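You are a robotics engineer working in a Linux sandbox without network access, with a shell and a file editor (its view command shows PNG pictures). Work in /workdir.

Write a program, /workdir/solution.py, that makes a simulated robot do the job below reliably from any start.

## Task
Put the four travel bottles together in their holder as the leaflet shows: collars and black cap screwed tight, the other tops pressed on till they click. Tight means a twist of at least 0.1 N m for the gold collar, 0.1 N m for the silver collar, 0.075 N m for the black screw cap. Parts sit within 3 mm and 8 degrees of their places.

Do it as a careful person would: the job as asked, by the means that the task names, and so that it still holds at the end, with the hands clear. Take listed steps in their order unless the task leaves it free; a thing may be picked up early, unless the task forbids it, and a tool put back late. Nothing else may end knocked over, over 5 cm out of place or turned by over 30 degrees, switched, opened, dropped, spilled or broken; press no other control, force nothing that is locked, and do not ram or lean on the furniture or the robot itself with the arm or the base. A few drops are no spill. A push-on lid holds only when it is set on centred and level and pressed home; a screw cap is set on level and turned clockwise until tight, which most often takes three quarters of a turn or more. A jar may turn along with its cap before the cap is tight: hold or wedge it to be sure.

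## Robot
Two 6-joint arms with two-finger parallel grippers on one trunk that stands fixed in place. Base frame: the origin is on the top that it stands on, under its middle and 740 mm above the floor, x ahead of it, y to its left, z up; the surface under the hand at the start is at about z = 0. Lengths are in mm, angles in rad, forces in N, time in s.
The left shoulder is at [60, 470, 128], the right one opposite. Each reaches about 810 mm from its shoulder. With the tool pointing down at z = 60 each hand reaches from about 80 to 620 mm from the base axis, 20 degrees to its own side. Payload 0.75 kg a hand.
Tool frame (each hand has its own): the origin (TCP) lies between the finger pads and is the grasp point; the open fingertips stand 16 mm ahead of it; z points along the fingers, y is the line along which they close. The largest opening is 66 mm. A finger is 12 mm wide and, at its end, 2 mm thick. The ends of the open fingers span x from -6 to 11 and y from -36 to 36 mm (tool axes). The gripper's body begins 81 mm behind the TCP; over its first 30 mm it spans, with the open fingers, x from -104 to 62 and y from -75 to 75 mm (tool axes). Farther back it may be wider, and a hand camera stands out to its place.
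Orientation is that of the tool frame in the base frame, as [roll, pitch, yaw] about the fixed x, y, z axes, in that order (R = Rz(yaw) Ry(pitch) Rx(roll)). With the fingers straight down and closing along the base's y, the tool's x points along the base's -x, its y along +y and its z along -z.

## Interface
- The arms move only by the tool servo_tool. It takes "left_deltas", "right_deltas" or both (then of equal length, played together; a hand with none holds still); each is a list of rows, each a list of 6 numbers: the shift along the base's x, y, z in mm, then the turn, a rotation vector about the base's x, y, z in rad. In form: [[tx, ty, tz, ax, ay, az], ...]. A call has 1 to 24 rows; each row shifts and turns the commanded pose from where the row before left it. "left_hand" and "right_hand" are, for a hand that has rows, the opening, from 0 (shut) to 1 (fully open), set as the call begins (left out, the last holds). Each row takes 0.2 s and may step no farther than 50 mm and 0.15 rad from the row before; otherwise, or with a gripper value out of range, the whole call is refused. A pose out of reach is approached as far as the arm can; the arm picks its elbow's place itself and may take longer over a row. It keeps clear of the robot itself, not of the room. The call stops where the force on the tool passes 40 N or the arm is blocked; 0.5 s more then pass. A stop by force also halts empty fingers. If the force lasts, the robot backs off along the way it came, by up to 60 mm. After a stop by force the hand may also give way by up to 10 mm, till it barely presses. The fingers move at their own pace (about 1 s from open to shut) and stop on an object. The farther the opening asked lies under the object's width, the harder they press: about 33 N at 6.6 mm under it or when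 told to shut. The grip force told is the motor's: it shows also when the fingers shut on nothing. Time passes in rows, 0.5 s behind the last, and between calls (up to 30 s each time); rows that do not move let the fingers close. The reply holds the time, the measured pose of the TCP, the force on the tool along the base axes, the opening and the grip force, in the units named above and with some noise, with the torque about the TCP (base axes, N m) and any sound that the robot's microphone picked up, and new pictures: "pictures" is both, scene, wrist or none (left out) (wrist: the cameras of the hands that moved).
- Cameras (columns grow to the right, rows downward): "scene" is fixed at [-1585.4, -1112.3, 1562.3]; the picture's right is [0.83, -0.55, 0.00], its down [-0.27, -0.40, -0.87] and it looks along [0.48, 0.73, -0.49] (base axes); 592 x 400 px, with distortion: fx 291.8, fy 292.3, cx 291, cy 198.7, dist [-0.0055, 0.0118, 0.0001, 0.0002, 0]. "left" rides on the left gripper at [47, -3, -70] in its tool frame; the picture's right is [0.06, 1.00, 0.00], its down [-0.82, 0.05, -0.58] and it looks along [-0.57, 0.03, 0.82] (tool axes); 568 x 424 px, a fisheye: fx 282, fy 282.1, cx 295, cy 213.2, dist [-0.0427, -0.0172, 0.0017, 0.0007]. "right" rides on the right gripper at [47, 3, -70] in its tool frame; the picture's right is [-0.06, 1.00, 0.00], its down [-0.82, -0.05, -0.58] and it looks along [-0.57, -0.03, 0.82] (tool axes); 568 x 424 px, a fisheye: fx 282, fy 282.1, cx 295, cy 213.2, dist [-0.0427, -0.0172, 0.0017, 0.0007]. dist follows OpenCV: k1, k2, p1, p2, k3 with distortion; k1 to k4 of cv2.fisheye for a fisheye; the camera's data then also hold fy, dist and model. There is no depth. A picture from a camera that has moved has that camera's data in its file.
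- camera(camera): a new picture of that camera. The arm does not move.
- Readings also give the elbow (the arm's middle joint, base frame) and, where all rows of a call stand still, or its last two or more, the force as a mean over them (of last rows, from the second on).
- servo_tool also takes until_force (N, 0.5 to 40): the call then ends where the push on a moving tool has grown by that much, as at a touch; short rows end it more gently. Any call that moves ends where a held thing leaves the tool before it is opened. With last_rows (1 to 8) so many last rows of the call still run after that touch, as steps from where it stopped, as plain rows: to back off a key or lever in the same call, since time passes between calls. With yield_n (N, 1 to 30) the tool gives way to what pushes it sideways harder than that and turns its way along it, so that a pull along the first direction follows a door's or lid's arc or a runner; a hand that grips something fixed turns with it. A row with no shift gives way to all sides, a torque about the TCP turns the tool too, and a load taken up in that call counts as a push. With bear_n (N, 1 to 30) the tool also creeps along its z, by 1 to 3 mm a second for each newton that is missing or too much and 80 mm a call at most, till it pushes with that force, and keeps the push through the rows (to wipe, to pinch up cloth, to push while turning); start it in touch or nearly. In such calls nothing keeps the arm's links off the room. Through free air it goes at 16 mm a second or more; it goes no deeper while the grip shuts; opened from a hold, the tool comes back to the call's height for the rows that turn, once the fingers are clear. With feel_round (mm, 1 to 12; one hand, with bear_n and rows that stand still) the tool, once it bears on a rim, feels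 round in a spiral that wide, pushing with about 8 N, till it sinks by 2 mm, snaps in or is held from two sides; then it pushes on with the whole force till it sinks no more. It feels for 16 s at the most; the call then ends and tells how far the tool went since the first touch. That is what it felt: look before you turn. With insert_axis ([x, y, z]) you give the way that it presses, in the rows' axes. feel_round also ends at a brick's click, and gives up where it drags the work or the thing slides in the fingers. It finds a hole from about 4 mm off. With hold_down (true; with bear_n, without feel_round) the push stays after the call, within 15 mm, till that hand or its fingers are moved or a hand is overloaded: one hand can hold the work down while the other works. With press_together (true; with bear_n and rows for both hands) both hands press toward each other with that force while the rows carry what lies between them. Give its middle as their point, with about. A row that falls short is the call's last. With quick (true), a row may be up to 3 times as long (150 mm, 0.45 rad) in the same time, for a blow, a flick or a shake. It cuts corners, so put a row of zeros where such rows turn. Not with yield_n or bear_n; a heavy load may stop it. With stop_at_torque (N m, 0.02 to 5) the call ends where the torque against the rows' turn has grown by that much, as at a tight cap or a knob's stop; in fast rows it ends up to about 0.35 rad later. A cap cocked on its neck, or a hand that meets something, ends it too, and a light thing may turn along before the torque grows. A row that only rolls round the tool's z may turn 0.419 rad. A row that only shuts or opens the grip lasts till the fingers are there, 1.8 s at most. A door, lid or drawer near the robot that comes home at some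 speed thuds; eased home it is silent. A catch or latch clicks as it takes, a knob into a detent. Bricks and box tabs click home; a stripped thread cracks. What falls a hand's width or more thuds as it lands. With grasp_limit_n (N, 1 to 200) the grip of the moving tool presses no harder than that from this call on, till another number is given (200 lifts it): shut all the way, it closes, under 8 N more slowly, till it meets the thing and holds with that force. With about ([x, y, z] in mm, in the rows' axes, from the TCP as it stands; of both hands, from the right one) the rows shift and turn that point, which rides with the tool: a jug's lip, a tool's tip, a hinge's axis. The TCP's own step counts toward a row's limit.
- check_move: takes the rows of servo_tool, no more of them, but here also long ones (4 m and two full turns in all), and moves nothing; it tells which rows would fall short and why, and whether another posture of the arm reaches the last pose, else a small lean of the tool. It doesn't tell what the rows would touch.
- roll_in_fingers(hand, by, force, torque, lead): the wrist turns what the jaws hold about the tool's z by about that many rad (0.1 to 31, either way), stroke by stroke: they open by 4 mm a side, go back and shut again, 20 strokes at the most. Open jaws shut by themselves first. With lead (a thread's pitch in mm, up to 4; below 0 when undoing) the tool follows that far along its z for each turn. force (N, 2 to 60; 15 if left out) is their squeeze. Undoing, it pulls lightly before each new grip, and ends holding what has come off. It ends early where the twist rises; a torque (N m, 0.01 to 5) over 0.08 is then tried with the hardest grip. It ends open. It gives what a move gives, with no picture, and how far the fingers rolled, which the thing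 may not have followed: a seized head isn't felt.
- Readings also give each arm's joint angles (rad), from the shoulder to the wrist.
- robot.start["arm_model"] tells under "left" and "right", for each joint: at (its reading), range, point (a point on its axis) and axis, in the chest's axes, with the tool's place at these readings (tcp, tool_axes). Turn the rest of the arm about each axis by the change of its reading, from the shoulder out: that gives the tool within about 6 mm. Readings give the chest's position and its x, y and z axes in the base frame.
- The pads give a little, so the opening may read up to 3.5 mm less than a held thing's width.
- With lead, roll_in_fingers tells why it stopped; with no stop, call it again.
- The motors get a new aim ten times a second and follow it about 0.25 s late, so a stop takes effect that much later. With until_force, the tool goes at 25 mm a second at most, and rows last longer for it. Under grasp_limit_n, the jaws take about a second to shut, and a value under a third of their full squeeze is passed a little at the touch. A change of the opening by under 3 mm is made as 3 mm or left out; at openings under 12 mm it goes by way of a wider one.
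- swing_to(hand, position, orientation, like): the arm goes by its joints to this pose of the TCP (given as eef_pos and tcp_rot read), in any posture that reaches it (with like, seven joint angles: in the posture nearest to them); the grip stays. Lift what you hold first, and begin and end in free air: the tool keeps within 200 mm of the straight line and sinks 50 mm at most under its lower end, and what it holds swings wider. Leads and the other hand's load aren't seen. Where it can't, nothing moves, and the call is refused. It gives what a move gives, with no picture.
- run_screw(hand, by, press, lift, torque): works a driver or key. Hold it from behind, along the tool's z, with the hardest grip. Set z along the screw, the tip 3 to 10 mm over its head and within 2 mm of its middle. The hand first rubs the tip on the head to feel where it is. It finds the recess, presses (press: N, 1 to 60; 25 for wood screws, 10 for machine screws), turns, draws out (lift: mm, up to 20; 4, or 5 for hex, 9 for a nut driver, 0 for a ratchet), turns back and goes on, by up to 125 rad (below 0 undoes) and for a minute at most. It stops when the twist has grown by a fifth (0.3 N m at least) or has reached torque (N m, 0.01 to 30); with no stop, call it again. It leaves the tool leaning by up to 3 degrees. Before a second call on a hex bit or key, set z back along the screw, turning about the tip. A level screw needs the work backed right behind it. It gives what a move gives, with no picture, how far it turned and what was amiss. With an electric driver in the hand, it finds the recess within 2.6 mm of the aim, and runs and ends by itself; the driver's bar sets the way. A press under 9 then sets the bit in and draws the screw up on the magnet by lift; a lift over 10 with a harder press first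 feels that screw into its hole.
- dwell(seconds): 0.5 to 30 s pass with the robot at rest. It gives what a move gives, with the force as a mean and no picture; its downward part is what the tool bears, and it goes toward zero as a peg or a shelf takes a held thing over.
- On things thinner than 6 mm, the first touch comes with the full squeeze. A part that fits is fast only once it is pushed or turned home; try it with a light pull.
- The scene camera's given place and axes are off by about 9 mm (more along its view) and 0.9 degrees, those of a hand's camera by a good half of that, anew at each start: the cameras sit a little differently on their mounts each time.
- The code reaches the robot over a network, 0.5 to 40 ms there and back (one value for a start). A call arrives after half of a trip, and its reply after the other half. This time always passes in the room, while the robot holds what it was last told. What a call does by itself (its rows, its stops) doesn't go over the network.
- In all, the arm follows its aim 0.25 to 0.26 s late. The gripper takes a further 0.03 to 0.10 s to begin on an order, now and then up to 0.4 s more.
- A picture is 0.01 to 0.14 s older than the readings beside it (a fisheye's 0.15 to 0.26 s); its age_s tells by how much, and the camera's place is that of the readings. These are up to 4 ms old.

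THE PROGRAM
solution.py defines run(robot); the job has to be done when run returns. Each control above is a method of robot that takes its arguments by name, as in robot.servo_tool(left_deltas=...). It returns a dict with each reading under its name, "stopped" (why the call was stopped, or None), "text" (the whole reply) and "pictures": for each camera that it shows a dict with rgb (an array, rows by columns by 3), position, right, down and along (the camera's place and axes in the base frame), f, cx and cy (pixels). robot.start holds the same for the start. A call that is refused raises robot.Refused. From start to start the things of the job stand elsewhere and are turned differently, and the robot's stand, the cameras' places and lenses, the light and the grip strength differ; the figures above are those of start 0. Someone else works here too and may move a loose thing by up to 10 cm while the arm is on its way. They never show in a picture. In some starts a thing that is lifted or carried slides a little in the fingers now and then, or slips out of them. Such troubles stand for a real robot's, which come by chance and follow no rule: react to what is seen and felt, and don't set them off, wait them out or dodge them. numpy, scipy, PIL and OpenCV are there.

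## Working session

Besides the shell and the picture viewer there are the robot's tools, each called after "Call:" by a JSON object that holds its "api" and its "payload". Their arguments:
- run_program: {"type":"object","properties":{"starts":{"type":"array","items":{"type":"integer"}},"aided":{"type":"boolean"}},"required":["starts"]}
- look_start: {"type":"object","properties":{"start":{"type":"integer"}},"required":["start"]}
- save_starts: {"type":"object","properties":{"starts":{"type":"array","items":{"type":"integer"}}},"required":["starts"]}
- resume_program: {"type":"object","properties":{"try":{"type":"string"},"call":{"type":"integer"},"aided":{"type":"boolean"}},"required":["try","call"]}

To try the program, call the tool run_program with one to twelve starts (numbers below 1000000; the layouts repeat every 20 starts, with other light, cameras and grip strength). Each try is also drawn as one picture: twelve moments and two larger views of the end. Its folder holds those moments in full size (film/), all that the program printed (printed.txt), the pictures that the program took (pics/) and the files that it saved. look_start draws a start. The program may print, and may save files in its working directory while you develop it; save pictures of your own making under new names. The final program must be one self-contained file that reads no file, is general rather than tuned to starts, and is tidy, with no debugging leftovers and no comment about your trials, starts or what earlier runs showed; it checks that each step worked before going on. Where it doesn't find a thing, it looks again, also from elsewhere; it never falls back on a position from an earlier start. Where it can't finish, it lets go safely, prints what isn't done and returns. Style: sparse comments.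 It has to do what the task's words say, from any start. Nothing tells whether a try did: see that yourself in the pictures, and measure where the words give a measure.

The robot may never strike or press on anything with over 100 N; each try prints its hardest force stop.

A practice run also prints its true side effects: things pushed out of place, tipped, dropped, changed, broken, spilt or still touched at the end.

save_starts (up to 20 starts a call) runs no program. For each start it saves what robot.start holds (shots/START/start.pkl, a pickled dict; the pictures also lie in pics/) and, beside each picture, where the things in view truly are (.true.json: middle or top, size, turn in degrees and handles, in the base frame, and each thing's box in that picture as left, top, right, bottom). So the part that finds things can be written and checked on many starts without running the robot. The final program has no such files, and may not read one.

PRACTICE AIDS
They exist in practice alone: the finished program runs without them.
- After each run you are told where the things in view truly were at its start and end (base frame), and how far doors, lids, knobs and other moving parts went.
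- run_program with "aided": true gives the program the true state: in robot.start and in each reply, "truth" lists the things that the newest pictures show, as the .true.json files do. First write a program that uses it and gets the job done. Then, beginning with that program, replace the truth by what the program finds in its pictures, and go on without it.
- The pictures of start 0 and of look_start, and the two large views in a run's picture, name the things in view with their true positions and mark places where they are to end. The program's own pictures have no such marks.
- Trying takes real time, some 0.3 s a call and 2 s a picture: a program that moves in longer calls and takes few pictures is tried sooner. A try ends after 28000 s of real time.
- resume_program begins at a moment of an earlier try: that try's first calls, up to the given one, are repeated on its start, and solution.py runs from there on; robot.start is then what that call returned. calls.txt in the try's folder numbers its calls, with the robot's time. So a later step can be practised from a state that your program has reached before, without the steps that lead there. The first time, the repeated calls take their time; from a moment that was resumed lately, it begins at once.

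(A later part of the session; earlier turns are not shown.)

```bash
cd /workdir && cat src/j_handle.py src/k_job.py
```

```text
# ---------------------------------------------------------------- handling one part

PECKS = (0, 0), (0, 0), (1, 0), (-1, 0), (0, 1), (0, -1), (2, 0), (-2, 0), (0, 2), (0, -2), (3, 0), (-3, 0)
FULL_TURN, TIGHT = 10., .1


class Handler(Planner):
    grip = None

    def leeways(self, part):
        """How far the part may have moved unnoticed: likely, and at most."""
        if part.hand:
            doubt = part.doubt(part.T, (2, .3, 2), (.7, 6, 3 * part.square), PAD)
        elif part.on is self.sight.holder:
            doubt = spread((.7, .7, .3), (1.2, 1.2, 2))
        elif part.on is self.sight.rack:
            doubt = part.doubt(part.T, (1, 1, 2), (1, 1, 0))
        elif part.on:
            return [spread((.2, .2, 1.5), 0)]
        else:
            doubt = part.doubt(part.T, (2, 2, .2), (0, 0, 5 * (part.square or part.stance == LYING)))
        return doubt, 9 * doubt

    def observe(self, view, *focus):
        """Updates the scene from the view; tells which of the parts in focus were seen."""
        sight, image, eye = self.sight, view.image(), self.scene.camera(view)[0][:3, 3]
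        if view.openings[view.h] > STROKE - .5:
            sight.track(view, self.scene.jaws[view.h], image)
        for body in (sight.holder, sight.rack):
            if body.T is not None and norm(body.T[:3, 3] - eye) < 330:
                sight.track(view, body, image)
        return [any(sight.track(view, part, image, leeway, least).taken
                    for leeway, least in zip(self.leeways(part), (.5, .6))) for part in focus]

    def stack(self, step):
        """The step's bottle and what is on it."""
        return [p for p in self.parts.values() if p.on and (step.bottle or step.name) in (p.name, p.on.name)]

    def watch(self, step, view):
        """Observes the step's part along with what it goes onto; true if the part was seen."""
        part = self.parts[step.name]
        near = [p for p in self.stack(step) if p is not part and norm(p.middle - self.scene.camera(view)[0][:3, 3]) < 220]
        return self.observe(view, *near, part)[-1]

    def jostled(self, step):
        """A touched bottle may have shifted in its pocket."""
        bottle = self.parts[step.bottle or step.name]
        if bottle.on:
            self.sight.loosen(bottle, spread((.6, .6, 0), (0, 0, 1)))

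    def hover(self, hand, tool, least, opening):
        """The lowest posture above the tool pose that has room all round."""
        found = None
        for z in range(int(least), int(least) + 100, 12):
            q = self.scene.joints_for(hand.h, shifted(tool, z * UP))
            found = found if q is None else q
            if q is None or hand.gap_at(q, opening) > 11:
                break
        if found is None:
            raise Trouble('out of reach')
        return found

    def roomy(self, part, tool, most=18):
        """The widest opening, up to that much over the part's width, that leaves the fingers room."""
        widths = np.minimum(STROKE, self.grip.width + np.arange(most, 7, -10 / 3))
        return next((w for w in widths if self.room.gap(tool, w, [part], floor=6) > 3), widths[-1])

    def check_hold(self, hand):
        if not self.grip.holds(hand.opening, 1):
            raise Trouble('not in the fingers')

    def come_to(self, step, h, grip, spin, opening=None):
        """Brings the hand to the part from above, looking as it goes."""
        part, hand, self.grip = self.parts[step.name], self.use(h), grip

        def goal(z=0.):
            tool = part.T @ pose(rz(spin)) @ inv(grip.T)
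            lowest = min(apply(tool, FINGER_POINTS * [1, side, 1] + [0, side * grip.width, 0])[:, 2].min() for side in (1, -1))
            return shifted(tool, (z + max(0, .5 - lowest)) * UP)

        planned, opening = goal(), opening or self.roomy(part, goal())
        hand.travel(self.hover(hand, planned, 30, opening), opening, look=True)
        for height in (part.height - grip.at + 9 if part.stance == UPRIGHT else part.width / 2 + 10, None):
            if not self.watch(step, hand.view()) and not height and part.on is not self.base(step):
                raise Lost(part)
            if norm(twist_to(planned, goal()) / [9, 9, 9, .25, .25, .25]) > 1:
                raise Trouble('not as it was')
            if height:
                hand.move(goal(height), look=True)
        return hand, goal

    def take(self, step, h, grip, spin):
        part, (hand, goal) = self.parts[step.name], self.come_to(step, h, grip, spin)
        opening = hand.opening
        hand.ease(goal(), speed=.2)
        hand.settle(goal())
        if hand.miss(goal(), PAD)[2] > -4.5:
            hand.grip(0, 6)
        if not grip.holds(hand.opening):
            hand.grip(opening)
            hand.rise(40)
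            raise Lost(part) if part.on is self.base(step) and not self.in_place(step) else Trouble('missed')
        self.scene.put_in_hand(part, h, 0.)
        self.sight.loosen(part, part.doubt(part.T, (.3, 1.5, .3), (2, 1, 1), PAD))
        heights = (grip.at,) if abs(grip.T[1, 2]) > .5 else (grip.at - 10, grip.at + 10)
        self.scene.know(part, np.array([carry_over(z * part.T[:3, 2])[1] for z in heights]),
                        -np.array([apply(part.T, [0, 0, z])[1] for z in heights]), [.3] * len(heights))
        part.on = None
        return hand

    def release(self, part, hand):
        """Opens wide, since a thin wall can cling to a finger."""
        hand.push(0, 1)
        hand.grip(self.roomy(part, hand.tool, 48), 2)
        self.scene.let_go(part, 0.)

    def set_down(self, part, hand, T):
        def goal(z):
            return shifted(T @ inv(part.T), z * UP)

        hand.travel(self.hover(hand, goal(0), 20, hand.opening), look=True)
        self.check_hold(hand)
        self.observe(hand.view(), part)
        hand.move(goal(4))
        hand.ease(goal(0), free=False)
        hand.push(4, 2)
        self.check_hold(hand)
        self.release(part, hand)
        self.scene.put(part, T, part.doubt(T, (3, 3, .2), (.2, .2, 4)))
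        hand.rise(40, look=True)
        if not self.observe(hand.view(), part)[0]:
            raise Lost(part)

    def sunk(self, hand, goal, point=PAD):
        """Whether the held part gets below the goal, if need be with a light push."""
        if hand.miss(goal, point)[2] < 0:
            hand.push(5, 3)
        return hand.miss(goal, point)[2] >= 0

    def peck(self, step, hand, goal, gate, ahead, across):
        """Aims the held part a little aside and lowers it; false where it lands on the rim."""
        part, left = self.parts[step.name], unit(hand.tool[:3, 1] * [1, 1, 0])
        point, aside = apply(part.T, [0, 0, min(step.gates[0] - gate, self.grip.at)]), across * left + ahead * cross(left, UP)
        hand.ease(shifted(goal(gate + 4), aside), point, .2, look=True, free=False)
        self.check_hold(hand)
        self.watch(step, hand.view())
        hand.settle(shifted(goal(gate + 4), aside), point, .9, 2)
        hand.ease(shifted(goal(max(gate - 7, step.rest - 2)), aside), point, .1, free=False)
        self.jostled(step)
        return self.sunk(hand, goal(max(gate - 4, step.rest + 3)), point)

    def insert(self, step, hand, spin):
        """Takes the held part down past each rim, to where it rests."""
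        part = self.parts[step.name]

        def goal(z):
            return shifted(self.target(step) @ pose(rz(spin)) @ inv(part.T), z * UP)

        hand.travel(self.hover(hand, goal(0), step.gates[0] + 18, hand.opening), look=True)
        self.check_hold(hand)
        self.watch(step, hand.view())
        self.link.heard = ''
        if all(any(self.peck(step, hand, goal, gate, *aside) for aside in PECKS) for gate in step.gates):
            hand.rise(hand.miss(goal(step.rest - 2), PAD)[2], speed=.12, free=False)
            if self.sunk(hand, goal(step.rest + 2)) or self.sunk(hand, goal(step.rest + 5)):
                return
        hand.rise(hand.miss(goal(step.gates[0] + 15), PAD)[2], speed=.2, free=False)
        raise Trouble('will not go in')

    def press(self, hand, forces, travel):
        """Bears down harder and harder till the part clicks, or the hand has sunk that far."""
        lowest = hand.tool[2, 3] - travel
        for force in forces:
            if 'snap' in self.link.heard or hand.tool[2, 3] < lowest or not hand.push(force, 3):
                break
        return 'snap' in self.link.heard

    def stroke(self, step, hand):
        """Turns the gripped part by small steps as far as the wrist goes; true once the twist shows that it is tight."""
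        part, side, gripped = self.parts[step.name], SIDE[hand.h], hand.opening
        twists, over, line = part.twists, 0, hand.arm.q
        while side * hand.arm.q[5] < 2.7 and hand.opening > gripped - 1.5:
            running = np.median(twists) if len(twists) > 3 else .15
            roll = .06 if twists and twists[-1] > running + .06 else .2
            if not hand.push(4, 2, roll, line, still=0):
                break
            part.turned += roll
            twists.append(self.link.reply[hand.h + '_moment'][2])
            excess = twists[-1] - running - TIGHT
            over = over + 1 + (excess > .06) if excess > .01 else 0
            if over >= 4:
                hand.push(0, 1, -.05)
                part.stalls += 1
                return part.turned > .7 * FULL_TURN or part.stalls > 2
        return False

    def seat(self, step):
        """Notes the part as sitting on its place."""
        part, base = self.parts[step.name], self.base(step)
        turn = round(math.atan2(*(inv(base.T) @ part.T)[1::-1, 0]) / (math.pi / 2)) * math.pi / 2
        above = 0 if part.fast else step.rest * max(0, 1 - part.turned / FULL_TURN)
        noise = spread((.6, .6, .1), (.2, .2, 2)) if part.square else spread((.3, .3, 1), (.5, .5, 0))
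        self.scene.put_on(part, base, inv(base.T) @ self.target(step) @ pose(rz(turn), above * UP), noise)
        part.on = base

    def in_place(self, step):
        """Looks for the part on its place from the side."""
        view = self.look_at(self.parts[step.name].middle, np.arange(-90, 91, 30) * DEG)
        return bool(view) and self.watch(step, view)

    def leave(self, step, hand):
        """Lets go of the part on its place, and looks how it sits."""
        part = self.parts[step.name]
        if part.hand:
            self.release(part, hand)
        self.seat(step)
        self.jostled(step)
        hand.rise(35, look=True)
        if not (self.watch(step, hand.view()) or step.screwed or part.fast or self.in_place(step)):
            raise Lost(part)
# ---------------------------------------------------------------- the job

class Job(Handler):
    def check_end(self, part):
        """From afar a part's two ends can look alike: looks closely which is which."""
        if part.stance == LYING:
            mouth = (part.shape.edges[:, 13] == RIM).any()
            headings = math.atan2(part.T[1, 2], part.T[0, 2]) + (np.array([0, 180, 20, -20, 160, 200]) + 90 * (not mouth)) * DEG
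            view = self.look_at(part.middle, headings, 125, (50, 35) if mouth else (20, 35, 10))
        else:
            view = self.look_at(part.middle, np.arange(-90, 91, 30) * DEG, 140, (35, 20))
        if view:
            self.observe(view)
            self.sight.tell_ends(view, part)
            if not self.observe(view, part)[0]:
                raise Lost(part)
            part.sure = True

    def glance(self, point, headings, distance):
        view = self.look_at(point, np.array(headings) * DEG, distance, (20, 35))
        if view:
            self.observe(view)
        return [view] if view else []

    def seek(self, part, views=()):
        """Looks round where the part last was, then everywhere, and closely at whatever may be it."""
        views, last, checked = list(views), part.hint, []
        rounds = [(-15, 0, 15), (-70, -50, -30), (30, 50, 70)] * (last is not None) + [None]
        stances = sorted((UPRIGHT, LYING, INVERTED), key=lambda stance: stance != part.usual)

        def shown_in(pictures, least=.7):
            return bool(pictures) and self.sight.find(part, Search(self.scene, pictures), stances, least)

        part.hint = None
        while not shown_in(views):
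            if part.hint is not None and len(checked) < 4 and all(norm(part.hint - spot) > 15 for spot in checked):
                checked.append(part.hint)
                close = self.glance(part.hint, range(-90, 91, 30), 160)
                if shown_in(close):
                    break
                views += close
            elif rounds:
                headings = rounds.pop(0)
                if headings:
                    views += self.glance(last * [1, 1, 0], headings, 240)
                else:
                    part.searches += 1
                    views += self.survey(NEAR + OUTER, part.searches)
            else:
                return shown_in(views, .62)
        return True

    def take_stock(self):
        """Finds the fixtures and all the parts."""
        sight, views = self.sight, []
        for change in (0, 3, 2):
            views += self.survey(NEAR, change)
            if (sight.holder.T is not None or sight.calibrate(views)) and sight.find_rack(views):
                break
        if sight.holder.T is None:
            raise Trouble('the holder is not to be seen')
        self.room.background = [(BACKGROUND, pose(p=sight.holder.T[:3, 3]))]
        sight.find_leaflet(views)
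        for view in self.survey(OUTER):
            self.observe(view)
            views.append(view)
        if sight.rack.T is None and not sight.find_rack(views):
            raise Trouble('the rack is not to be seen')
        if sight.leaflet.T is None:
            sight.find_leaflet(views)
        search = Search(self.scene, views)
        for part in self.parts.values():
            sight.find(part, search, [] if part.name in HANGS else [part.usual], .7)
        for part in self.parts.values():
            if part.T is None:
                self.seek(part, views)

    def fetch(self, step):
        part = self.parts[step.name]
        if part.name in ROLLING and not part.sure:
            self.check_end(part)
        lift = self.lift(part)
        self.take(step, *self.plan(step)).rise(lift, free=False)

    def deliver(self, step):
        part = self.parts[step.name]
        hand = self.hands[part.hand]
        self.check_hold(hand)
        place, spin = self.destination(step, self.grip.width, 8 * part.tries)
        if place.onward:
            part.sure, part.tries = part.sure and not part.tries, 0
            return self.set_down(part, hand, place.T @ pose(rz(spin)))
        part.tries += 1
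        self.insert(step, hand, spin)
        if step.rest and not step.screwed:
            part.fast = self.press(hand, (10, 16, 22) if hand.tool[2, 2] < -.98 else (), step.rest + 2)
        self.leave(step, hand)

    def screw(self, step):
        hand = self.take(step, *self.approach(step, [step.grips[0]], wound=True))
        self.parts[step.name].fast = self.stroke(step, hand)
        self.leave(step, hand)

    def click(self, step):
        """Presses the part home with the fingertips."""
        part, self.link.heard = self.parts[step.name], ''
        hand, goal = self.come_to(step, *self.approach(step, step.pushes), opening=step.pushes[0].width)
        hand.ease(goal(4))
        hand.settle(goal(4), height=2)
        hand.ease(goal(-1.5), speed=.1, free=False)
        part.fast = self.press(hand, (10, 16, 22, 28), step.rest + 6)
        part.pressed = True
        hand.push(0, 1)
        self.leave(step, hand)

    def askew(self, step):
        return step.rest and self.base(step).T[2, 2] < math.cos(2.5 * DEG)

    def straighten(self, step):
        """Frees a bottle that has jammed aslant in its pocket, by its top."""
        part, bottle = self.parts[step.name], STEP_OF[step.bottle]
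        hand = self.take(step, *self.approach(step, step.from_above))
        T = self.scene.placed(part)[0]
        level = pose(turn_onto(T[:3, 2], UP) @ T[:3, :3], self.target(bottle)[:3, 3] + step.seat * UP) @ inv(part.T)
        hand.ease(shifted(level, 3 * UP), free=False)
        hand.settle(shifted(level, 3 * UP))
        hand.ease(level, free=False)
        for other in STEPS:
            if self.parts[other.name] in self.stack(step):
                self.seat(other)
        self.leave(step, hand)

    def tug(self, step):
        """Grips a part that gave no click and presses again; failing that, lifts it.

        It is fast if its bottle comes along; else it stays in the hand.
        """
        part, bottle, self.link.heard = self.parts[step.name], self.base(step), ''
        hand = self.take(step, *self.approach(step, step.from_above))
        low = hand.tool
        part.fast = self.press(hand, (10, 16, 22, 28), step.rest + 2)
        if part.fast:
            return self.leave(step, hand)
        hand.push(0, 1)
        hand.rise(10, speed=.15, look=True, free=False)
        view = hand.view()
        image, standing, qualities = view.image(), bottle.T, []
        for bottle.T in (shifted(standing, hand.tool[:3, 3] - low[:3, 3]), standing):
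            qualities.append(self.scene.fit(view, image, bottle, spread(.7, 1.5)).quality)
        part.pressed, part.fast = False, qualities[0] > qualities[1]
        if part.fast:
            hand.ease(low, free=False)
            hand.push(5, 2)
            self.leave(step, hand)
        else:
            part.tries += 1
            hand.rise(step.gates[0] + 10, free=False)

    def recover(self, trouble):
        hand = self.hands[self.active]
        lost = trouble.part if isinstance(trouble, Lost) else None
        if hand.held and not self.grip.holds(hand.opening, 1):
            lost = hand.held
        if lost:
            lost.lose(self.scene.placed(lost)[0])
        else:
            hand.mishaps.append(hand.bound_for)
        if isinstance(trouble, Blocked):
            hand.arm.forget_aim()
        if not hand.held:
            hand.grip(STROKE if hand.tool[2, 3] > 150 else hand.opening + 8)
        if isinstance(trouble, Blocked):
            hand.arm.run([hand.raised(hand.arm.q, 30)], .3, free=False)

    def carry_out(self, step):
        part, troubles, straightened, placed = self.parts[step.name], 0, 0, None
        for hand in self.hands.values():
            hand.mishaps.clear()
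        for _ in range(40):
            try:
                if part.T is None:
                    part.home = shifted(self.target(step), step.rest * UP), self.base(step)
                    if not self.seek(part):
                        if placed is None:
                            raise Trouble('not found')
                        part.T = placed
                        self.seat(step)
                elif part.hand:
                    placed = None
                    self.deliver(step)
                elif part.on is not self.base(step):
                    self.fetch(step)
                elif step.screwed and not part.fast:
                    self.screw(step)
                elif step.rest and not part.fast:
                    self.tug(step) if part.pressed or step.pointed else self.click(step)
                elif self.askew(step) and straightened < 2:
                    straightened += 1
                    self.straighten(step)
                else:
                    return
            except Trouble as trouble:
                troubles += 1
                placed = part.T if part.on is self.base(step) else placed
                self.recover(trouble)
                if troubles > 8:
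                    raise
        raise Trouble('too many tries')

    def withdraw(self):
        """Sets down whatever is held, and parks the hand."""
        hand = self.hands[self.active]
        for _ in range(3):
            try:
                if hand.held:
                    place, spin = self.destination(STEP_OF[hand.held.name], self.grip.width, np.inf)
                    self.set_down(hand.held, hand, place.T @ pose(rz(spin)))
                return hand.travel(station(hand.h, *PARKED), STROKE)
            except Trouble as trouble:
                self.recover(trouble)


def run(robot):
    job, open_steps = Job(robot), list(STEPS)
    try:
        job.take_stock()
        while open_steps:
            job.carry_out(open_steps[0])
            open_steps.pop(0)
    except Exception as trouble:
        print(f'Stopped ({trouble}). Not in place: ' + ', '.join(step.name for step in open_steps))
    job.withdraw()
```

```bash
cd /workdir && cat src/d_sight.py src/e_arm.py
```

```text
UPRIGHT, LYING, INVERTED = 0, 90, 180
ROLLING = 'blue cap', 'black screw cap', 'red bulb', 'roller ball'


class Part(Body):
    """Its origin is the middle of its lower end, and its z points to its upper end."""

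    def __init__(self, name, shape, stance):
        super().__init__(name, shape)
        self.usual, self.square = stance, name in POCKETS
        self.height, self.width = shape.high[2], 2 * shape.high[0]
        self.foot = 2 * shape.corners[shape.corners[:, 2] < .5, 0].max()
        self.home, self.searches = None, 0
        self.lose(None)

    def lose(self, T):
        self.hint = None if T is None else apply(T, self.shape.centre)
        self.T, self.hand, self.on, self.fast, self.sure, self.tries = None, None, None, False, False, 0
        self.twists, self.turned, self.stalls, self.pressed = [], 0., 0, False

    @property
    def stance(self):
        return UPRIGHT if self.T[2, 2] > .75 else INVERTED if self.T[2, 2] < -.75 else LYING

    @property
    def middle(self):
        return apply(self.T, self.shape.centre)

    def grounded(self, R, spot):
        return pose(R, np.r_[spot - (R @ self.shape.centre)[:2], -(self.shape.corners @ R[2]).min()])

    def resting(self, stance, spot, yaw, roll=0.):
        return self.grounded(rz(yaw) @ ry(stance * DEG) @ rz(roll), spot)

    def doubt(self, T, shift, turn, about=None):
        """Covariance of the pose, from deviations about the part's middle or another point."""
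        A = carry_over(T[:3, 3] - (apply(T, self.shape.centre) if about is None else about))
        return A @ spread(shift, turn) @ A.T

    def guesses(self, stance, spot):
        yaws = range(0, 360, 30) if stance == LYING else range(0, 90, 18) if self.square else [0]
        for yaw, roll in itertools.product(yaws, (0, 45) if stance == LYING and self.square else [0]):
            T = self.resting(stance, spot, yaw * DEG, roll * DEG)
            yield T, self.doubt(T, (4, 4, .2), (.2, .2, 12 * (len(yaws) > 1)))


class Sight:
    """Finds things in the pictures and keeps the scene up to date."""

    def __init__(self, link):
        self.holder, self.rack, self.leaflet = Body('holder', HOLDER), Body('rack', RACK), Body('leaflet', LEAFLET)
        self.parts = {name: Part(name, shape, LYING if name in (*ROLLING, *HANGS) else UPRIGHT)
                      for name, shape in SHAPES.items()}
        self.scene = Scene(link, [self.holder, self.rack, self.leaflet, *self.parts.values()])

    def track(self, view, body, image=None, leeway=None, least=.55):
        """Takes the body's place in this picture into the scene. It may have moved by `leeway` since last seen."""
        scene, image = self.scene, view.image() if image is None else image
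        fit, moved = scene.fit(view, image, body), False
        if leeway is not None and fit.count and (fit.quality < .85 or fit.surprise > 40):
            loose = scene.fit(view, image, body, leeway)
            if loose.count > .7 * fit.count and loose.quality > fit.quality + (.15 if fit.surprise < 40 else -.05):
                fit, moved = loose, True
        fit.taken = fit.count >= 12 and fit.quality > least and fit.surprise < 40
        if fit.taken:
            fit.moved = leeway is not None and (moved or scene.mismatch(view, body, fit) > 22)
            if fit.moved:
                self.loosen(body, leeway)
            scene.absorb(view, body, fit)
        return fit

    def loosen(self, body, noise):
        """The body may have moved, with all that is on it."""
        rows = np.zeros((len(self.scene.P), 6))
        for part in [body] + [p for p in self.parts.values() if p.on is body]:
            rows[part.at] = carry_over(part.T[:3, 3] - body.T[:3, 3])
        self.scene.P += rows @ noise @ rows.T

    def tell_ends(self, view, part):
        """Turns the part end for end if its outline, or the rim of its mouth, fits better so."""
        scene, image, scores = self.scene, view.image(), []
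        poses = part.T, part.T @ pose(ry(math.pi), part.height * UP)
        if part.stance == LYING:
            poses = part.T, pose(p=part.middle) @ pose(rz(math.pi)) @ pose(p=-part.middle) @ part.T
        doubts = [part.doubt(T, (2, 2, .2), (0, 0, 3)) for T in poses]
        for part.T, doubt in zip(poses, doubts):
            fit = scene.fit(view, image, part, doubt)
            rim = part.shape.edges[fit.rows, 13] == RIM if fit.count else np.zeros(0, bool)
            scores.append(fit.quality + (fit.found[rim].mean() if rim.sum() > 12 else .42))
        part.T = poses[0]
        if scores[1] > scores[0]:
            scene.put(part, poses[1], doubts[1])
            self.track(view, part, image)

    def calibrate(self, views):
        """Finds the holder, and from it each arm's errors. False unless both cameras have seen it well."""
        scene, holder, found = self.scene, self.holder, []
        for view in views:
            search = Search(scene, [view])
            score, T, scale = search.fixture(holder, (.92, 1, 1.08))
            if score > .2:
                camera = search.cameras[0]
                T = shifted(T, (camera[:3, 3] - T[:3, 3] - 26 * UP) * (1 - 1 / scale))
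                fit = Fit(view.lens, view.image(), HOLDER, inv(camera) @ T, spread(5, 3), scene.others(view))
                if fit.quality > .65 and fit.count > 120:
                    found.append((view, fit, (camera @ fit.T)[:2, 3]))
        spot = np.median([f[2] for f in found] or [(0, 0)], 0)
        found = [f for f in found if norm(f[2] - spot) < 90]
        if any(sum(f[0].h == h for f in found) < 2 for h in HANDS):
            return False
        scene.put(holder, pose(p=[*spot, 0]), spread((50, 50, 0), (0, 0, 5)))
        for h in HANDS:
            for view in [v for v in views if v.h == h][:3]:
                self.track(view, scene.jaws[h])
        prior = scene.P.copy()
        for view, fit, _ in found:
            soft = np.linalg.inv(np.eye(6) + fit.information @ spread(1, 1.5))
            fit.information, fit.pull = soft @ fit.information, soft @ fit.pull
            scene.absorb(view, holder, fit)
        for _ in range(2):
            fits = [(view, scene.fit(view, view.image(), holder, spread(1, .3))) for view in views]
            scene.P = prior.copy()
            for view, fit in fits:
                if fit.quality > .6 and fit.count > 60:
                    scene.absorb(view, holder, fit)
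        return True

    def find_rack(self, views):
        score, T, _ = Search(self.scene, views).fixture(self.rack)
        if score > .3:
            self.scene.put(self.rack, T, spread((4, 4, 0), (0, 0, 2)))
            if sum(self.track(view, self.rack).taken for view in self.nearest(views, T[:3, 3], 8)) < 2:
                self.rack.T = None
        return self.rack.T is not None

    def find_leaflet(self, views):
        score, T, _ = Search(self.scene, views).fixture(self.leaflet)
        if score > .3:
            self.scene.put(self.leaflet, T, spread(0, 0))
        return self.leaflet.T is not None

    def nearest(self, views, point, n):
        ranked = []
        for view in views:
            P = apply(inv(self.scene.camera(view)[0]), point)
            hidden = any(crossings(shape, T, P[None], 2.)[0] < .6 for shape, T in self.scene.others(view))
            if view.lens.shows(view.lens.project(P), 15) and not hidden:
                ranked.append((norm(P) / unit(P)[2] ** .5, view))
        return [view for _, view in sorted(ranked, key=lambda r: r[0])[:n]]

    def try_poses(self, part, views, guesses):
        """How well the part fits in the best of these poses at one spot, and the scene as it would then be."""
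        scene, memo, ranked = self.scene, self.scene.memo(), []
        views, best = self.nearest(views, apply(guesses[0][0], part.shape.centre), 4), (0., None)
        images = [view.image() for view in views]
        for T, noise in guesses if views else ():
            scene.put(part, T, noise)
            fit = scene.fit(views[0], images[0], part)
            ranked.append((fit.count and fit.quality + .3 * fit.filled - .002 * fit.surprise, T, noise))
        for _, T, noise in sorted(ranked, key=lambda r: -r[0])[:3]:
            scene.restore(memo)
            scene.put(part, T, noise)
            fits = [self.track(view, part, image, least=.4) for view, image in zip(views, images)]
            score = sum(f.count ** .5 * f.quality * ramp(f.filled, .2, .6) * math.exp(-f.surprise / 100)
                        for f in fits if f.count) / (1 + sum(f.count ** .5 for f in fits))
            if score > best[0]:
                best = score, scene.memo()
        scene.restore(memo)
        return best

    def candidates(self, part, search, stances):
        """Groups of poses to try, each with what the part would stand on."""
        for y in HOLES if part.name in HANGS else ():
            T = self.rack.T @ pose(p=(0, y, RACK.high[2] - HANGS[part.name]))
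            yield [(T, part.doubt(T, (2, 2, .5), (1, 1, 0)))], self.rack
        if part.home:
            T, base = part.home
            yield [(T, part.doubt(T, (1, 1, 2), (1, 1, 0)))], base
        for level in (0, HOLDER.high[2])[:1 + bool(part.home)]:
            for stance in stances:
                spots = search.spots(part, level + (part.width if stance == LYING else part.height) / 2, part.width)
                for strength, spot in spots[:16 if stance == part.usual else 6]:
                    borne = not level or HOLDER.distance(apply(inv(self.holder.T), [[*spot, 20]]))[0] < 2
                    if strength > .35 * spots[0][0] and borne:
                        yield [(shifted(T, level * UP), doubt) for T, doubt in part.guesses(stance, spot)], None

    def find(self, part, search, stances, least):
        """Puts the part where it fits best, if that is good enough; else notes that spot as worth a closer look."""
        best = .4, 0., None, None
        for guesses, on in self.candidates(part, search, stances):
            score, memo = self.try_poses(part, search.views, guesses)
            rank = score - .12 * (guesses[0][0][2, 2] < -.75)
            if rank > best[0]:
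                best, part.hint = (rank, score, memo, on), apply(guesses[0][0], part.shape.centre)
            if rank > .85:
                break
        _, score, memo, on = best
        part.score = score
        if score > least:
            self.scene.restore(memo)
            part.on = on
            search.exclude(part)
        return part.T is not None
# ---------------------------------------------------------------- driving soft joints with friction

STIFFNESS = np.array([43., 265., 227., 10.4, 37., 10.4])
JITTER = np.array([2, 3, 4, 2.5, 3.5, 3.5]) / 1000
TICK = .00153


class Trouble(Exception):
    pass


class Blocked(Trouble):
    pass


class Lost(Trouble):
    def __init__(self, part, why='not where it was'):
        super().__init__(why)
        self.part = part


class Link:
    """The robot and its latest readings."""

    def __init__(self, robot):
        self.robot, self.reply, self.heard = robot, robot.start, ''

    def call(self, control, **arguments):
        try:
            self.reply = getattr(self.robot, control)(**arguments)
        except self.robot.Refused as refusal:
            raise Blocked(str(refusal))
        self.heard += ' '.join(line for line in self.reply['text'].splitlines() if line.startswith('heard'))
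        return self.reply

    def joints(self, h):
        return np.delete(np.array(self.reply[h + '_joint angles'], float), 2)

    def opening(self, h):
        return self.reply[h + '_opening']


def paced(length, top):
    """Shares of the way after each row: a brisk start and a gentle arrival, so that no joint overshoots."""
    start, end = (.3, .6), (.04, .12, .25, .45, .7)
    for n in range(1, 999):
        steps = np.full(n, top)
        steps[:2] = np.minimum(steps[:2], start[:n])
        steps[::-1][:5] = np.minimum(steps[::-1][:5], end[:n])
        if steps.sum() >= length:
            break
    return np.cumsum(steps) / steps.sum()


def in_rows(twist):
    return np.maximum(norm(twist[..., :3]) / 48, norm(twist[..., 3:]) / .145)


class Arm:
    """Joint-space control. The aim leads each joint by its sag and by its frictional play, both learnt on the way."""
    COMMAND, PLAY, SAG, REST = slice(0, 6), slice(6, 12), slice(12, 18), slice(18, 24)

    def __init__(self, link, h):
        self.link, self.h = link, h
        self.x = np.r_[np.zeros(6), 4.5, 11, 8.5, 2.5, 2.5, 4.5, 0, 3, 2.2, 20, 15, 0, np.zeros(6)] / 1000
        self.P = np.diag(np.r_[np.zeros(6), 1.5, 3, 3, 1.5, 1.5, 1.5, 0, .7, 1, 10, 12, 0, np.full(6, 2)] ** 2) / 1e6
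        self.forget_aim()

    @property
    def q(self):
        return self.link.joints(self.h)

    @property
    def play(self):
        return np.maximum(self.x[self.PLAY], .001)

    @property
    def bearing(self):
        return self.link.reply[self.h + '_ft_force'][2] > 11.5

    def sag(self, q):
        return self.x[self.SAG] * gravity_load(self.h, q) + self.x[self.REST]

    @property
    def lead(self):
        return self.aim - self.q + self.sag(self.q)

    def forget_aim(self):
        self.aim = self.q - self.sag(self.q)
        self.P[:6], self.P[:, :6] = 0, 0
        self.P[:6, :6] = spread(5, 1)

    def send(self, aims, still=1, opening=None, pictures='none', **options):
        """Plays the aims as rows; false if the robot broke off."""
        rows, last = [], fk(self.h, self.aim)
        for aim in aims:
            T = fk(self.h, aim)
            step = twist_to(last, T)
            n = int(in_rows(step) / 1.02) + 1
            rows += [(step / n).tolist()] * n
            last, self.aim = T, aim
        rows += [[0.] * 6] * still
        if opening is not None:
            options[self.h + '_hand'] = min(1., opening / STROKE)
        for k in range(0, len(rows), 24):
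            reply = self.link.call('servo_tool', **{self.h + '_deltas': rows[k:k + 24]}, **options,
                                   pictures=pictures if k + 24 >= len(rows) else 'none')
            if reply['stopped'] or 'as far as the arm can' in reply['text']:
                self.forget_aim()
                return False
        return True

    def follow(self, path, free=True, **options):
        """Takes the joints through `path`; `free` tells that nothing is touched on the way."""
        start, play = self.q, self.play
        lead, turned, aims = np.zeros(6), start, []
        for q in path:
            going = abs(q - turned) > .6 * TICK
            lead = np.where(going, np.sign(q - turned) * play, lead)
            turned = np.where(going, q, turned)
            aims.append(q - self.sag(q) + lead)
        if not self.send(aims, **options):
            return False
        if free and not self.bearing:
            self.learn(self.q - start, lead)
        return True

    def learn(self, moved, lead):
        kept = math.exp(-norm(moved) / .5 - .03)
        self.x[self.REST] *= kept
        self.P[self.REST] *= kept
        self.P[:, self.REST] *= kept
        self.P[self.REST, self.REST] += np.eye(6) * (1 - kept ** 2) * .002 ** 2
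        slid = (abs(moved) > 1.5 * TICK) & (moved * lead > 0)
        side = np.sign(np.where(slid, lead, self.lead))
        mixed = np.eye(6)
        mixed[3:, 3:] = fk(self.h, self.aim)[:3, :3]
        rates = np.linalg.solve(jacobian(self.h, self.aim), mixed)
        H = np.c_[rates, -np.diag(side), np.diag(gravity_load(self.h, self.q)), np.eye(6)]
        sigma = np.hypot(JITTER, .3 * self.play * ramp(norm(moved), .03, .3))
        sigma[~slid & (abs(self.lead) < self.play + JITTER)] = 1
        gain = self.P @ H.T @ np.linalg.inv(H @ self.P @ H.T + np.diag(sigma ** 2))
        step = gain @ (side * self.play - self.lead)
        self.P -= gain @ H @ self.P
        self.x[6:] += step[6:]
        self.aim = self.aim + rates @ step[:6]

    def run(self, postures, speed=1., **options):
        """Follows the line through the postures at `speed` times the longest row."""
        postures = np.array([self.q, *postures])
        poses = [fk(self.h, q) for q in postures]
        way = np.cumsum([0] + [in_rows(twist_to(a, b)) + 1e-6 for a, b in zip(poses, poses[1:])])
        at = paced(way[-1], speed) * way[-1]
        return self.follow(np.array([np.interp(at, way, column) for column in postures.T]).T, **options)
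```

```bash
cd /workdir && cp -r src /tmp/src_031 && cat dev/ed.py && cat dev/m_job.py && cat dev/ov.sh && cat src/b_things.py
```

```text
def sub(f,a,b,n=1):
    s=open(f).read(); assert s.count(a)>=1,(f,a); open(f,'w').write(s.replace(a,b) if n==0 else s.replace(a,b,n))
def cut(f,a,b,new):
    s=open(f).read(); i=s.index(a); j=s.index(b,i) if b else len(s); open(f,'w').write(s[:i]+new+s[j:])
def wrap(cls, name, before=None, after=None):
    f = getattr(cls, name)
    def g(s, *a, **k):
        if before: before(s, *a)
        r = f(s, *a, **k)
        if after: after(s, r, *a)
        return r
    setattr(cls, name, g)
def key(step, g): return [k for k, v in step.grips.items() if v is g][0]
def est(d, p):
    T = d.scene.placed(p)[0]; return '[%.0f %.0f z%.0f tilt%.0f]' % (*apply(T, p.shape.centre)[:2], T[2, 3], np.degrees(np.arccos(np.clip(T[2, 2], -1, 1))))
def a_observe(d, r, view, *focus):
    note(d.scene, view, ','.join(p.name for p in focus))
    if focus and not all(r): log('    unseen', [p.name for p, k in zip(focus, r) if not k], [tr(p.name) for p, k in zip(focus, r) if not k])
    for p in focus:
        if p.hand:
            w = p.T[:3, 3] + d.grip.at * p.T[:3, 2] - (d.grip.T[:3, 3] + d.grip.at * d.grip.T[:3, 2]); a = np.degrees(norm(cross(p.T[:3, 2], d.grip.T[:3, 2])))
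            t = REC.truth.get(p.name); T = d.scene.placed(p)[0]; e = np.degrees(np.arccos(np.clip(T[2, 2], -1, 1)))
            if norm(w) > 2.5 or a > 4 or t and abs(e - t['tilt']) > 3.5: log('    in hand off', w.round(1), '%.0fdeg' % a, est(d, p), tr(p.name))
def a_peck(d, r, step, hand, goal, gate, ahead, across):
    m = hand.miss(goal(0), PAD)
    if not r: log('   peck', gate, (ahead, across), 'z %.1f' % -m[2], ft(hand), tr(step.name), tr(step.bottle))
def a_leave(d, r, step, hand):
    p = d.parts[step.name]; log('  left', 'FAST' if p.fast else '', apply(inv(d.target(step)), p.T[:3, 3]).round(1), tr(step.name), tr(step.bottle))
def a_stroke(d, r, step, hand):
    tw = d.parts[step.name].twists; log('  stroke', r, len(tw), '%.1frad' % d.parts[step.name].turned, 'med %.2f' % np.median(tw), 'max %.2f' % max(tw[:-2] or [0]), np.array(tw[-5:]), ft(hand))
wrap(Job, 'observe', after=a_observe); wrap(Job, 'peck', after=a_peck); wrap(Job, 'leave', after=a_leave); wrap(Job, 'stroke', after=a_stroke)
wrap(Job, 'take', before=lambda d, st, h, g, sp: log(st.name, 'take', h, key(st, g), est(d, d.parts[st.name]), tr(st.name)))
wrap(Job, 'set_down', after=lambda d, r, p, hand, T: log('  set down', est(d, p), tr(p.name)))
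wrap(Job, 'press', after=lambda d, r, hand, *a: log('  press', r, ft(hand)))
wrap(Job, 'recover', before=lambda d, t: log('TROUBLE', repr(t), ft(d.hands[d.active])))
wrap(Job, 'seek', after=lambda d, r, p, *a: log('  found' if r else '  NOT found', p.name, '%.2f' % p.score, r and est(d, p), tr(p.name)))
wrap(Job, 'check_end', before=lambda d, p: log('  end?', p.T[:2, 2]), after=lambda d, r, p: log('  end:', p.T[:2, 2]))
wrap(Job, 'click', before=lambda d, st: log(st.name, 'click', est(d, d.parts[st.name]), tr(st.name)))
wrap(Job, 'straighten', before=lambda d, st: log(st.name, 'straighten', est(d, d.base(st)), tr(st.bottle)))
wrap(Job, 'tug', after=lambda d, r, st: log(st.name, 'tug', d.parts[st.name].fast, tr(st.name), tr(st.bottle)))
def a_stock(d, r):
    log('stock', d.sight.holder.T[:2, 3].round(), d.sight.leaflet.T is not None, ' '.join('%.0f' % (100 * p.score) for p in d.parts.values()))
    for n, p in d.parts.items():
        if p.T is None or n in REC.truth and norm(p.middle - REC.truth[n]['centre']) > 20: log('BAD STOCK', n, tr(n))
wrap(Job, 'take_stock', after=a_stock)
wrap(Job, 'carry_out', after=lambda d, r, st: st is STEPS[-1] and log('ALL DONE'))
_co = Job.carry_out
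def co(d, st):
    try: return _co(d, st)
    except Exception: log('FAILED', st.name); _tb.print_exc(file=_sys.stdout); raise
Job.carry_out = co
import os as _os
START = int(_os.getcwd().split('start')[-1]) if 'start' in _os.getcwd() else -1
run = harness(run)
for d in runs/$1_*; do echo "== $d $(tail -2 $d/out.txt | tr '\n' ' ' | cut -c1-100)"; grep -E "TROUBLE|FAILED|STOP|MOVED|straighten|found|STOCK|tug|Error|Stopped|INJECT|thud|crack" $d/out.txt | grep -v perfume | sed -E 's/ M\[[^]]*\]//; s/ [0-9]+s\]/]/; s/ +/ /g' | cut -c1-150 | head -${2:-14}; done
FINGERS = {side: finger(side) for side in (1, -1)}
JAWS = open_jaws(JAW_EDGES)
WRIST_PARTS = Shape(box((-30, 45), (-75, 75), (-112, -80)), box((-104, 62), (-28, 28), (-150, -81)),
                    box((-35, 35), (-35, 35), (-215, -112)), box((30, 66), (-22, 22), (-90, -64)))

POCKETS = {'spray bottle': (90, 19), 'dropper bottle': (25, 16), 'roller bottle': (-33, 13),
           'dabber bottle': (-90, 17)}
HOLES = 67.5, 22.5, -22.5, -67.5
HANGS = {'spray pump': 61.5, 'pipette': 57.5, 'glass stopper': 42}


def holder_shape(hx=32, hy=125, top=26, pockets=POCKETS.values()):
    return Shape(box((-hx, hx), (-hy, hy), (0, top), 'wood'),
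                 *[box((-11, 11), (s * hy, s * (hy + 22)), (0, 3)) for s in (1, -1)],
                 rims=[opening(square(y, half, top - 1.4), UP, 'wood', .7) for y, half in pockets])


def rack_shape(hx=16, hy=99, top=70, beam=20, post=8, foot=4.3, fx=24.9, hole=4.6):
    return Shape(box((-hx, hx), (-hy, hy), (top - beam, top), 'wood'), box((-fx, fx), (-hy, hy), (0, foot), 'wood'),
                 *[box((-hx, hx), (s * (hy - post), s * hy), (foot, top - beam), 'wood') for s in (1, -1)],
                 *[box((-11, 11), (s * hy, s * (hy + 22)), (0, 3)) for s in (1, -1)],
                 rims=[opening(ring(top, hole) + [0, -22.5, 0], UP, 'wood')])


HOLDER, RACK = holder_shape(), rack_shape()
LEAFLET = Shape(Solid([(x, y, z) for y in (-210, 210) for x, z in ((0, 0), (193, 265), (193, 0))]))
STANDING = [(Shape(turned(None, (0, 55), (900, 55), n=12)), np.eye(4))] + [
    (Shape(turned(None, (0, 100), (25, 100), n=12), turned(None, (25, 65), (170, 65), n=12)),
     pose(p=shoulder(h) * [1, 1, 0])) for h in HANDS]
# The wall behind the holder, and the strip along it where other things stand; in the holder's frame.
BACKGROUND = Shape(box((345, 420), (-900, 900), (0, 130)), box((400, 500), (-900, 900), (0, 900)))

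# Plan views for the search: height, look, and rectangles (x, y, half x, half y, weight).
PLANS = {
    'holder': (26, 'wood', [(0, 0, 42, 135, -.5), (0, 0, 32, 125, 1)] + [(0, y, a, a, -1.5) for y, a in POCKETS.values()]),
    'rack': (70, 'wood', [(8, 0, 24, 110, -.8), (0, 0, 16, 99, 1), (0, 0, 7, 80, .2)]),
    'leaflet': (0, 'white', [(-5, 0, 25, 235, -1), (10, 0, 10, 210, 1.5)])}

SHAPES = {
    'spray bottle': bottle('blue', 18, 5.8, 55.8, 60, 15.2, 9.6, 74),
    'dropper bottle': bottle('green', 15, 4.8, 49.7, 54, 12.2, 8.1, 68),
    'roller bottle': bottle('orange', 12, 3.8, 55.7, 60, 9.2, 7.1, 74),
    'dabber bottle': bottle('magenta', 16, 5.2, 35.7, 40, 13.2, 8.1, 54),
    'blue cap': Shape(turned('blue', (0, 16.85), (45.5, 16.85), (46.1, 16.2)), rims=[opening(ring(0, 14), -UP, 'blue')]),
    'gold collar': Shape(turned('gold', (0, 16.5), (1.8, 16.5)), turned('gold', (1.8, 13.6), (12.8, 13.6), (14.3, 12.5)),
                         rims=[opening(ring(14.3, 6.45), UP, 'gold', .15)]),
    'red bulb': Shape(turned('red', (0, 8.2), (21, 9), (26, 8.7), (30.5, 7.3), (33.3, 4)),
                      rims=[opening(ring(0, 4.3), -UP, 'red')]),
    'black screw cap': Shape(turned('black', (0, 11), (29.2, 11), (30, 10.2)), rims=[opening(ring(0, 7.7), -UP, 'silver')]),
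    'silver collar': Shape(turned('silver', (0, 12), (12.8, 12), (14.3, 11.2), slop=.3),
                           rims=[opening(ring(14.3, 4.6), UP, 'silver', .15)]),
    'spray head': Shape(turned('black', (0, 7), (13.3, 7), (13.9, 6.4))),
    'roller ball': Shape(turned('white', (0, 3.2), (1, 3.9), (8, 3.9), slop=.3),
                         turned('white', (8, 6.9), (16, 6.9), (19.7, 5.2), slop=.3),
                         turned('silver', (19.7, 4), (22, 2.8), (23, 1), slop=.5)),
    'spray pump': Shape(turned('white', (0, 1.55), (54, 1.55), n=12), turned(None, (54, 4), (61.5, 4)),
                        turned('white', (61.5, 9), (63, 9)), turned('white', (63, 6.05), (76.4, 6.05)),
                        turned('white', (76.4, 2), (85.3, 2), n=12)),
    'pipette': Shape(turned('white', (0, 1), (8, 3.4), (57.5, 3.4), n=12), turned('white', (57.5, 7.5), (59, 7.5)),
                     turned('white', (59, 4.1), (72.7, 4.1), (73.4, 3.4))),
    'glass stopper': Shape(turned('pink', (0, 1.5), (34, 1.5), n=12), turned(None, (34, 4), (42, 4)),
                           turned('pink', (42, 7), (46.6, 8.7), (59, 8.6), (72.2, 2.1)))}
```

```bash
cd /workdir && ls runs | tail -20; grep -n "roller ball" runs/028_start86/out.txt | head -60
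```

```text
022_start68
023_start68
024_start60
025_start1
026_start1
027_start68
028_start71
028_start72
028_start74
028_start77
028_start80
028_start81
028_start82
028_start85
028_start86
028_start87
028_start88
028_start89
029_start1
030_start1
20:[120 262s] roller ball take right 90 [173 -279 z7 tilt90] (174 -274 z0 yaw47 tilt90)
22:[135 289s] roller ball take left 52 [119 100 z7 tilt90] (118 104 z-3 yaw91 tilt90)
39:[212 410s] roller ball take left 52 [239 289 z7 tilt90] (236 294 z-3 yaw44 tilt90)
42:[229 441s] roller ball click [241 -119 z75 tilt1] (240 -113 z75 yaw132 tilt0)
76:[438 740s]     unseen ['roller bottle', 'roller ball'] ['(240 -113 z8 yaw89 tilt0)', '(240 -113 z74 yaw133 tilt0)']
77:[439 742s]     unseen ['roller bottle', 'roller ball'] ['(240 -113 z8 yaw89 tilt0)', '(240 -113 z74 yaw133 tilt0)']
79:[447 759s]     unseen ['roller ball'] ['(240 -113 z74 yaw133 tilt0)']
81:[449 761s]     unseen ['roller ball'] ['(240 -113 z74 yaw133 tilt0)']
83:[456 770s]     unseen ['roller ball'] ['(240 -113 z74 yaw134 tilt0)']
86:[458 780s]     unseen ['roller ball'] ['(240 -113 z74 yaw134 tilt0)']
87:[459 781s]     unseen ['roller ball'] ['(240 -113 z74 yaw134 tilt0)']
89:[496 819s]     unseen ['roller ball'] ['(240 -113 z74 yaw132 tilt0)']
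92:[498 829s]     unseen ['roller ball'] ['(240 -113 z74 yaw132 tilt0)']
93:[499 830s]     unseen ['roller ball'] ['(240 -113 z74 yaw132 tilt0)']
95:[531 864s]     unseen ['roller ball'] ['(240 -113 z74 yaw135 tilt0)']
```

```bash
cd /workdir && sed -n 18,46p runs/028_start86/out.txt | cut -c1-220; grep -h "peck" runs/028_*/out.txt | wc -l;  grep -c "peck" runs/028_*/out.txt
```

```text
[119 259s]   end? [0.7  0.71]
[120 262s]   end: [0.7  0.71]
[120 262s] roller ball take right 90 [173 -279 z7 tilt90] (174 -274 z0 yaw47 tilt90)
[135 289s]   set down [119 100 z7 tilt90] (118 104 z-3 yaw91 tilt90)
[135 289s] roller ball take left 52 [119 100 z7 tilt90] (118 104 z-3 yaw91 tilt90)
[146 317s]    peck 8 (0, 0) z 4.2 F[ 2 -5 12] M[-0.22  0.21  0.  ] op 12.1 29N (240 -112 z78 yaw-5 tilt2) (240 -113 z8 yaw87 tilt0)
[155 328s]    peck 8 (0, 0) z 7.6 F[  7 -13  13] M[-0.04  0.33 -0.03] op 12.0 29N (240 -111 z82 yaw-5 tilt3) (240 -113 z8 yaw89 tilt0)
[160 334s]    peck 8 (1, 0) z 4.1 F[ 3 -9 12] M[-0.17  0.25 -0.1 ] op 12.0 29N (239 -112 z78 yaw-4 tilt3) (240 -113 z8 yaw89 tilt0)
[163 338s]    peck 8 (-1, 0) z 8.3 F[ 1 -3 12] M[-0.02  0.39  0.05] op 12.0 29N (241 -111 z82 yaw-5 tilt2) (240 -113 z8 yaw89 tilt0)
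[166 342s]    peck 8 (0, 1) z 4.6 F[-2  3 11] M[-0.1   0.36 -0.09] op 12.0 29N (240 -113 z78 yaw-4 tilt2) (240 -113 z8 yaw89 tilt0)
[171 349s]    peck 8 (0, -1) z 7.6 F[ 4 -8 11] M[-0.05  0.36 -0.07] op 12.0 30N (239 -110 z82 yaw-4 tilt4) (240 -113 z8 yaw89 tilt0)
[175 354s]    peck 8 (2, 0) z 5.6 F[-3  3 10] M[-0.23  0.25 -0.06] op 12.1 29N (239 -112 z78 yaw-4 tilt4) (240 -113 z8 yaw89 tilt0)
[178 358s]    peck 8 (-2, 0) z 8.3 F[  7 -13  12] M[-0.12  0.29 -0.07] op 12.0 29N (243 -111 z82 yaw-5 tilt4) (241 -113 z8 yaw89 tilt2)
[187 369s]    peck 8 (0, 2) z 7.8 F[-1  2 11] M[-0.27  0.31 -0.15] op 12.0 29N (242 -115 z82 yaw-5 tilt3) (240 -113 z8 yaw89 tilt0)
[192 375s]    peck 8 (0, -2) z 4.8 F[-1  0 10] M[-0.24  0.23 -0.03] op 12.1 29N (239 -111 z78 yaw-5 tilt4) (240 -112 z8 yaw89 tilt1)
[198 383s]    peck 8 (3, 0) z 8.3 F[ 1 -4 13] M[-0.12  0.38 -0.01] op 12.0 29N (238 -115 z82 yaw-5 tilt4) (240 -113 z8 yaw89 tilt0)
[202 388s]    peck 8 (-3, 0) z 8.6 F[ 0 -1 11] M[-0.19  0.29  0.01] op 12.0 29N (242 -109 z82 yaw-5 tilt3) (240 -113 z8 yaw89 tilt1)
[203 389s] TROUBLE Trouble('will not go in') F[ 6 -8 -4] M[-0.07  0.09 -0.14] op 12.0 29N
[211 407s]   set down [239 289 z7 tilt90] (236 294 z-3 yaw44 tilt90)
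[211 407s]   end? [ 0.7  -0.71]
[212 410s]   end: [ 0.7  -0.72]
[212 410s] roller ball take left 52 [239 289 z7 tilt90] (236 294 z-3 yaw44 tilt90)
[226 437s]   press False F[  1 -12  12] M[ 0.1  -0.25 -0.02] op 12.2 29N
[229 441s]   left  [-0.1 -0.   1.2] (240 -113 z75 yaw132 tilt0) (240 -113 z8 yaw89 tilt0)
[229 441s] roller ball click [241 -119 z75 tilt1] (240 -113 z75 yaw132 tilt0)
   TEXT 235 heard: snap
[235 455s]   press True F[-1 -1 11] M[ 0.11 -0.12  0.05] op 6.6 2N
[237 458s]   left FAST [ 0.1 -0.   0.3] (240 -113 z74 yaw133 tilt0) (240 -113 z8 yaw89 tilt0)
[237 458s] glass stopper take right 0 [298 -444 z28 tilt0] (300 -438 z28 yaw-90 tilt0)
38
runs/028_start71/out.txt:1
runs/028_start72/out.txt:0
runs/028_start74/out.txt:22
runs/028_start77/out.txt:0
runs/028_start80/out.txt:0
runs/028_start81/out.txt:0
runs/028_start82/out.txt:0
runs/028_start85/out.txt:0
runs/028_start86/out.txt:12
runs/028_start87/out.txt:0
runs/028_start88/out.txt:0
runs/028_start89/out.txt:3
```

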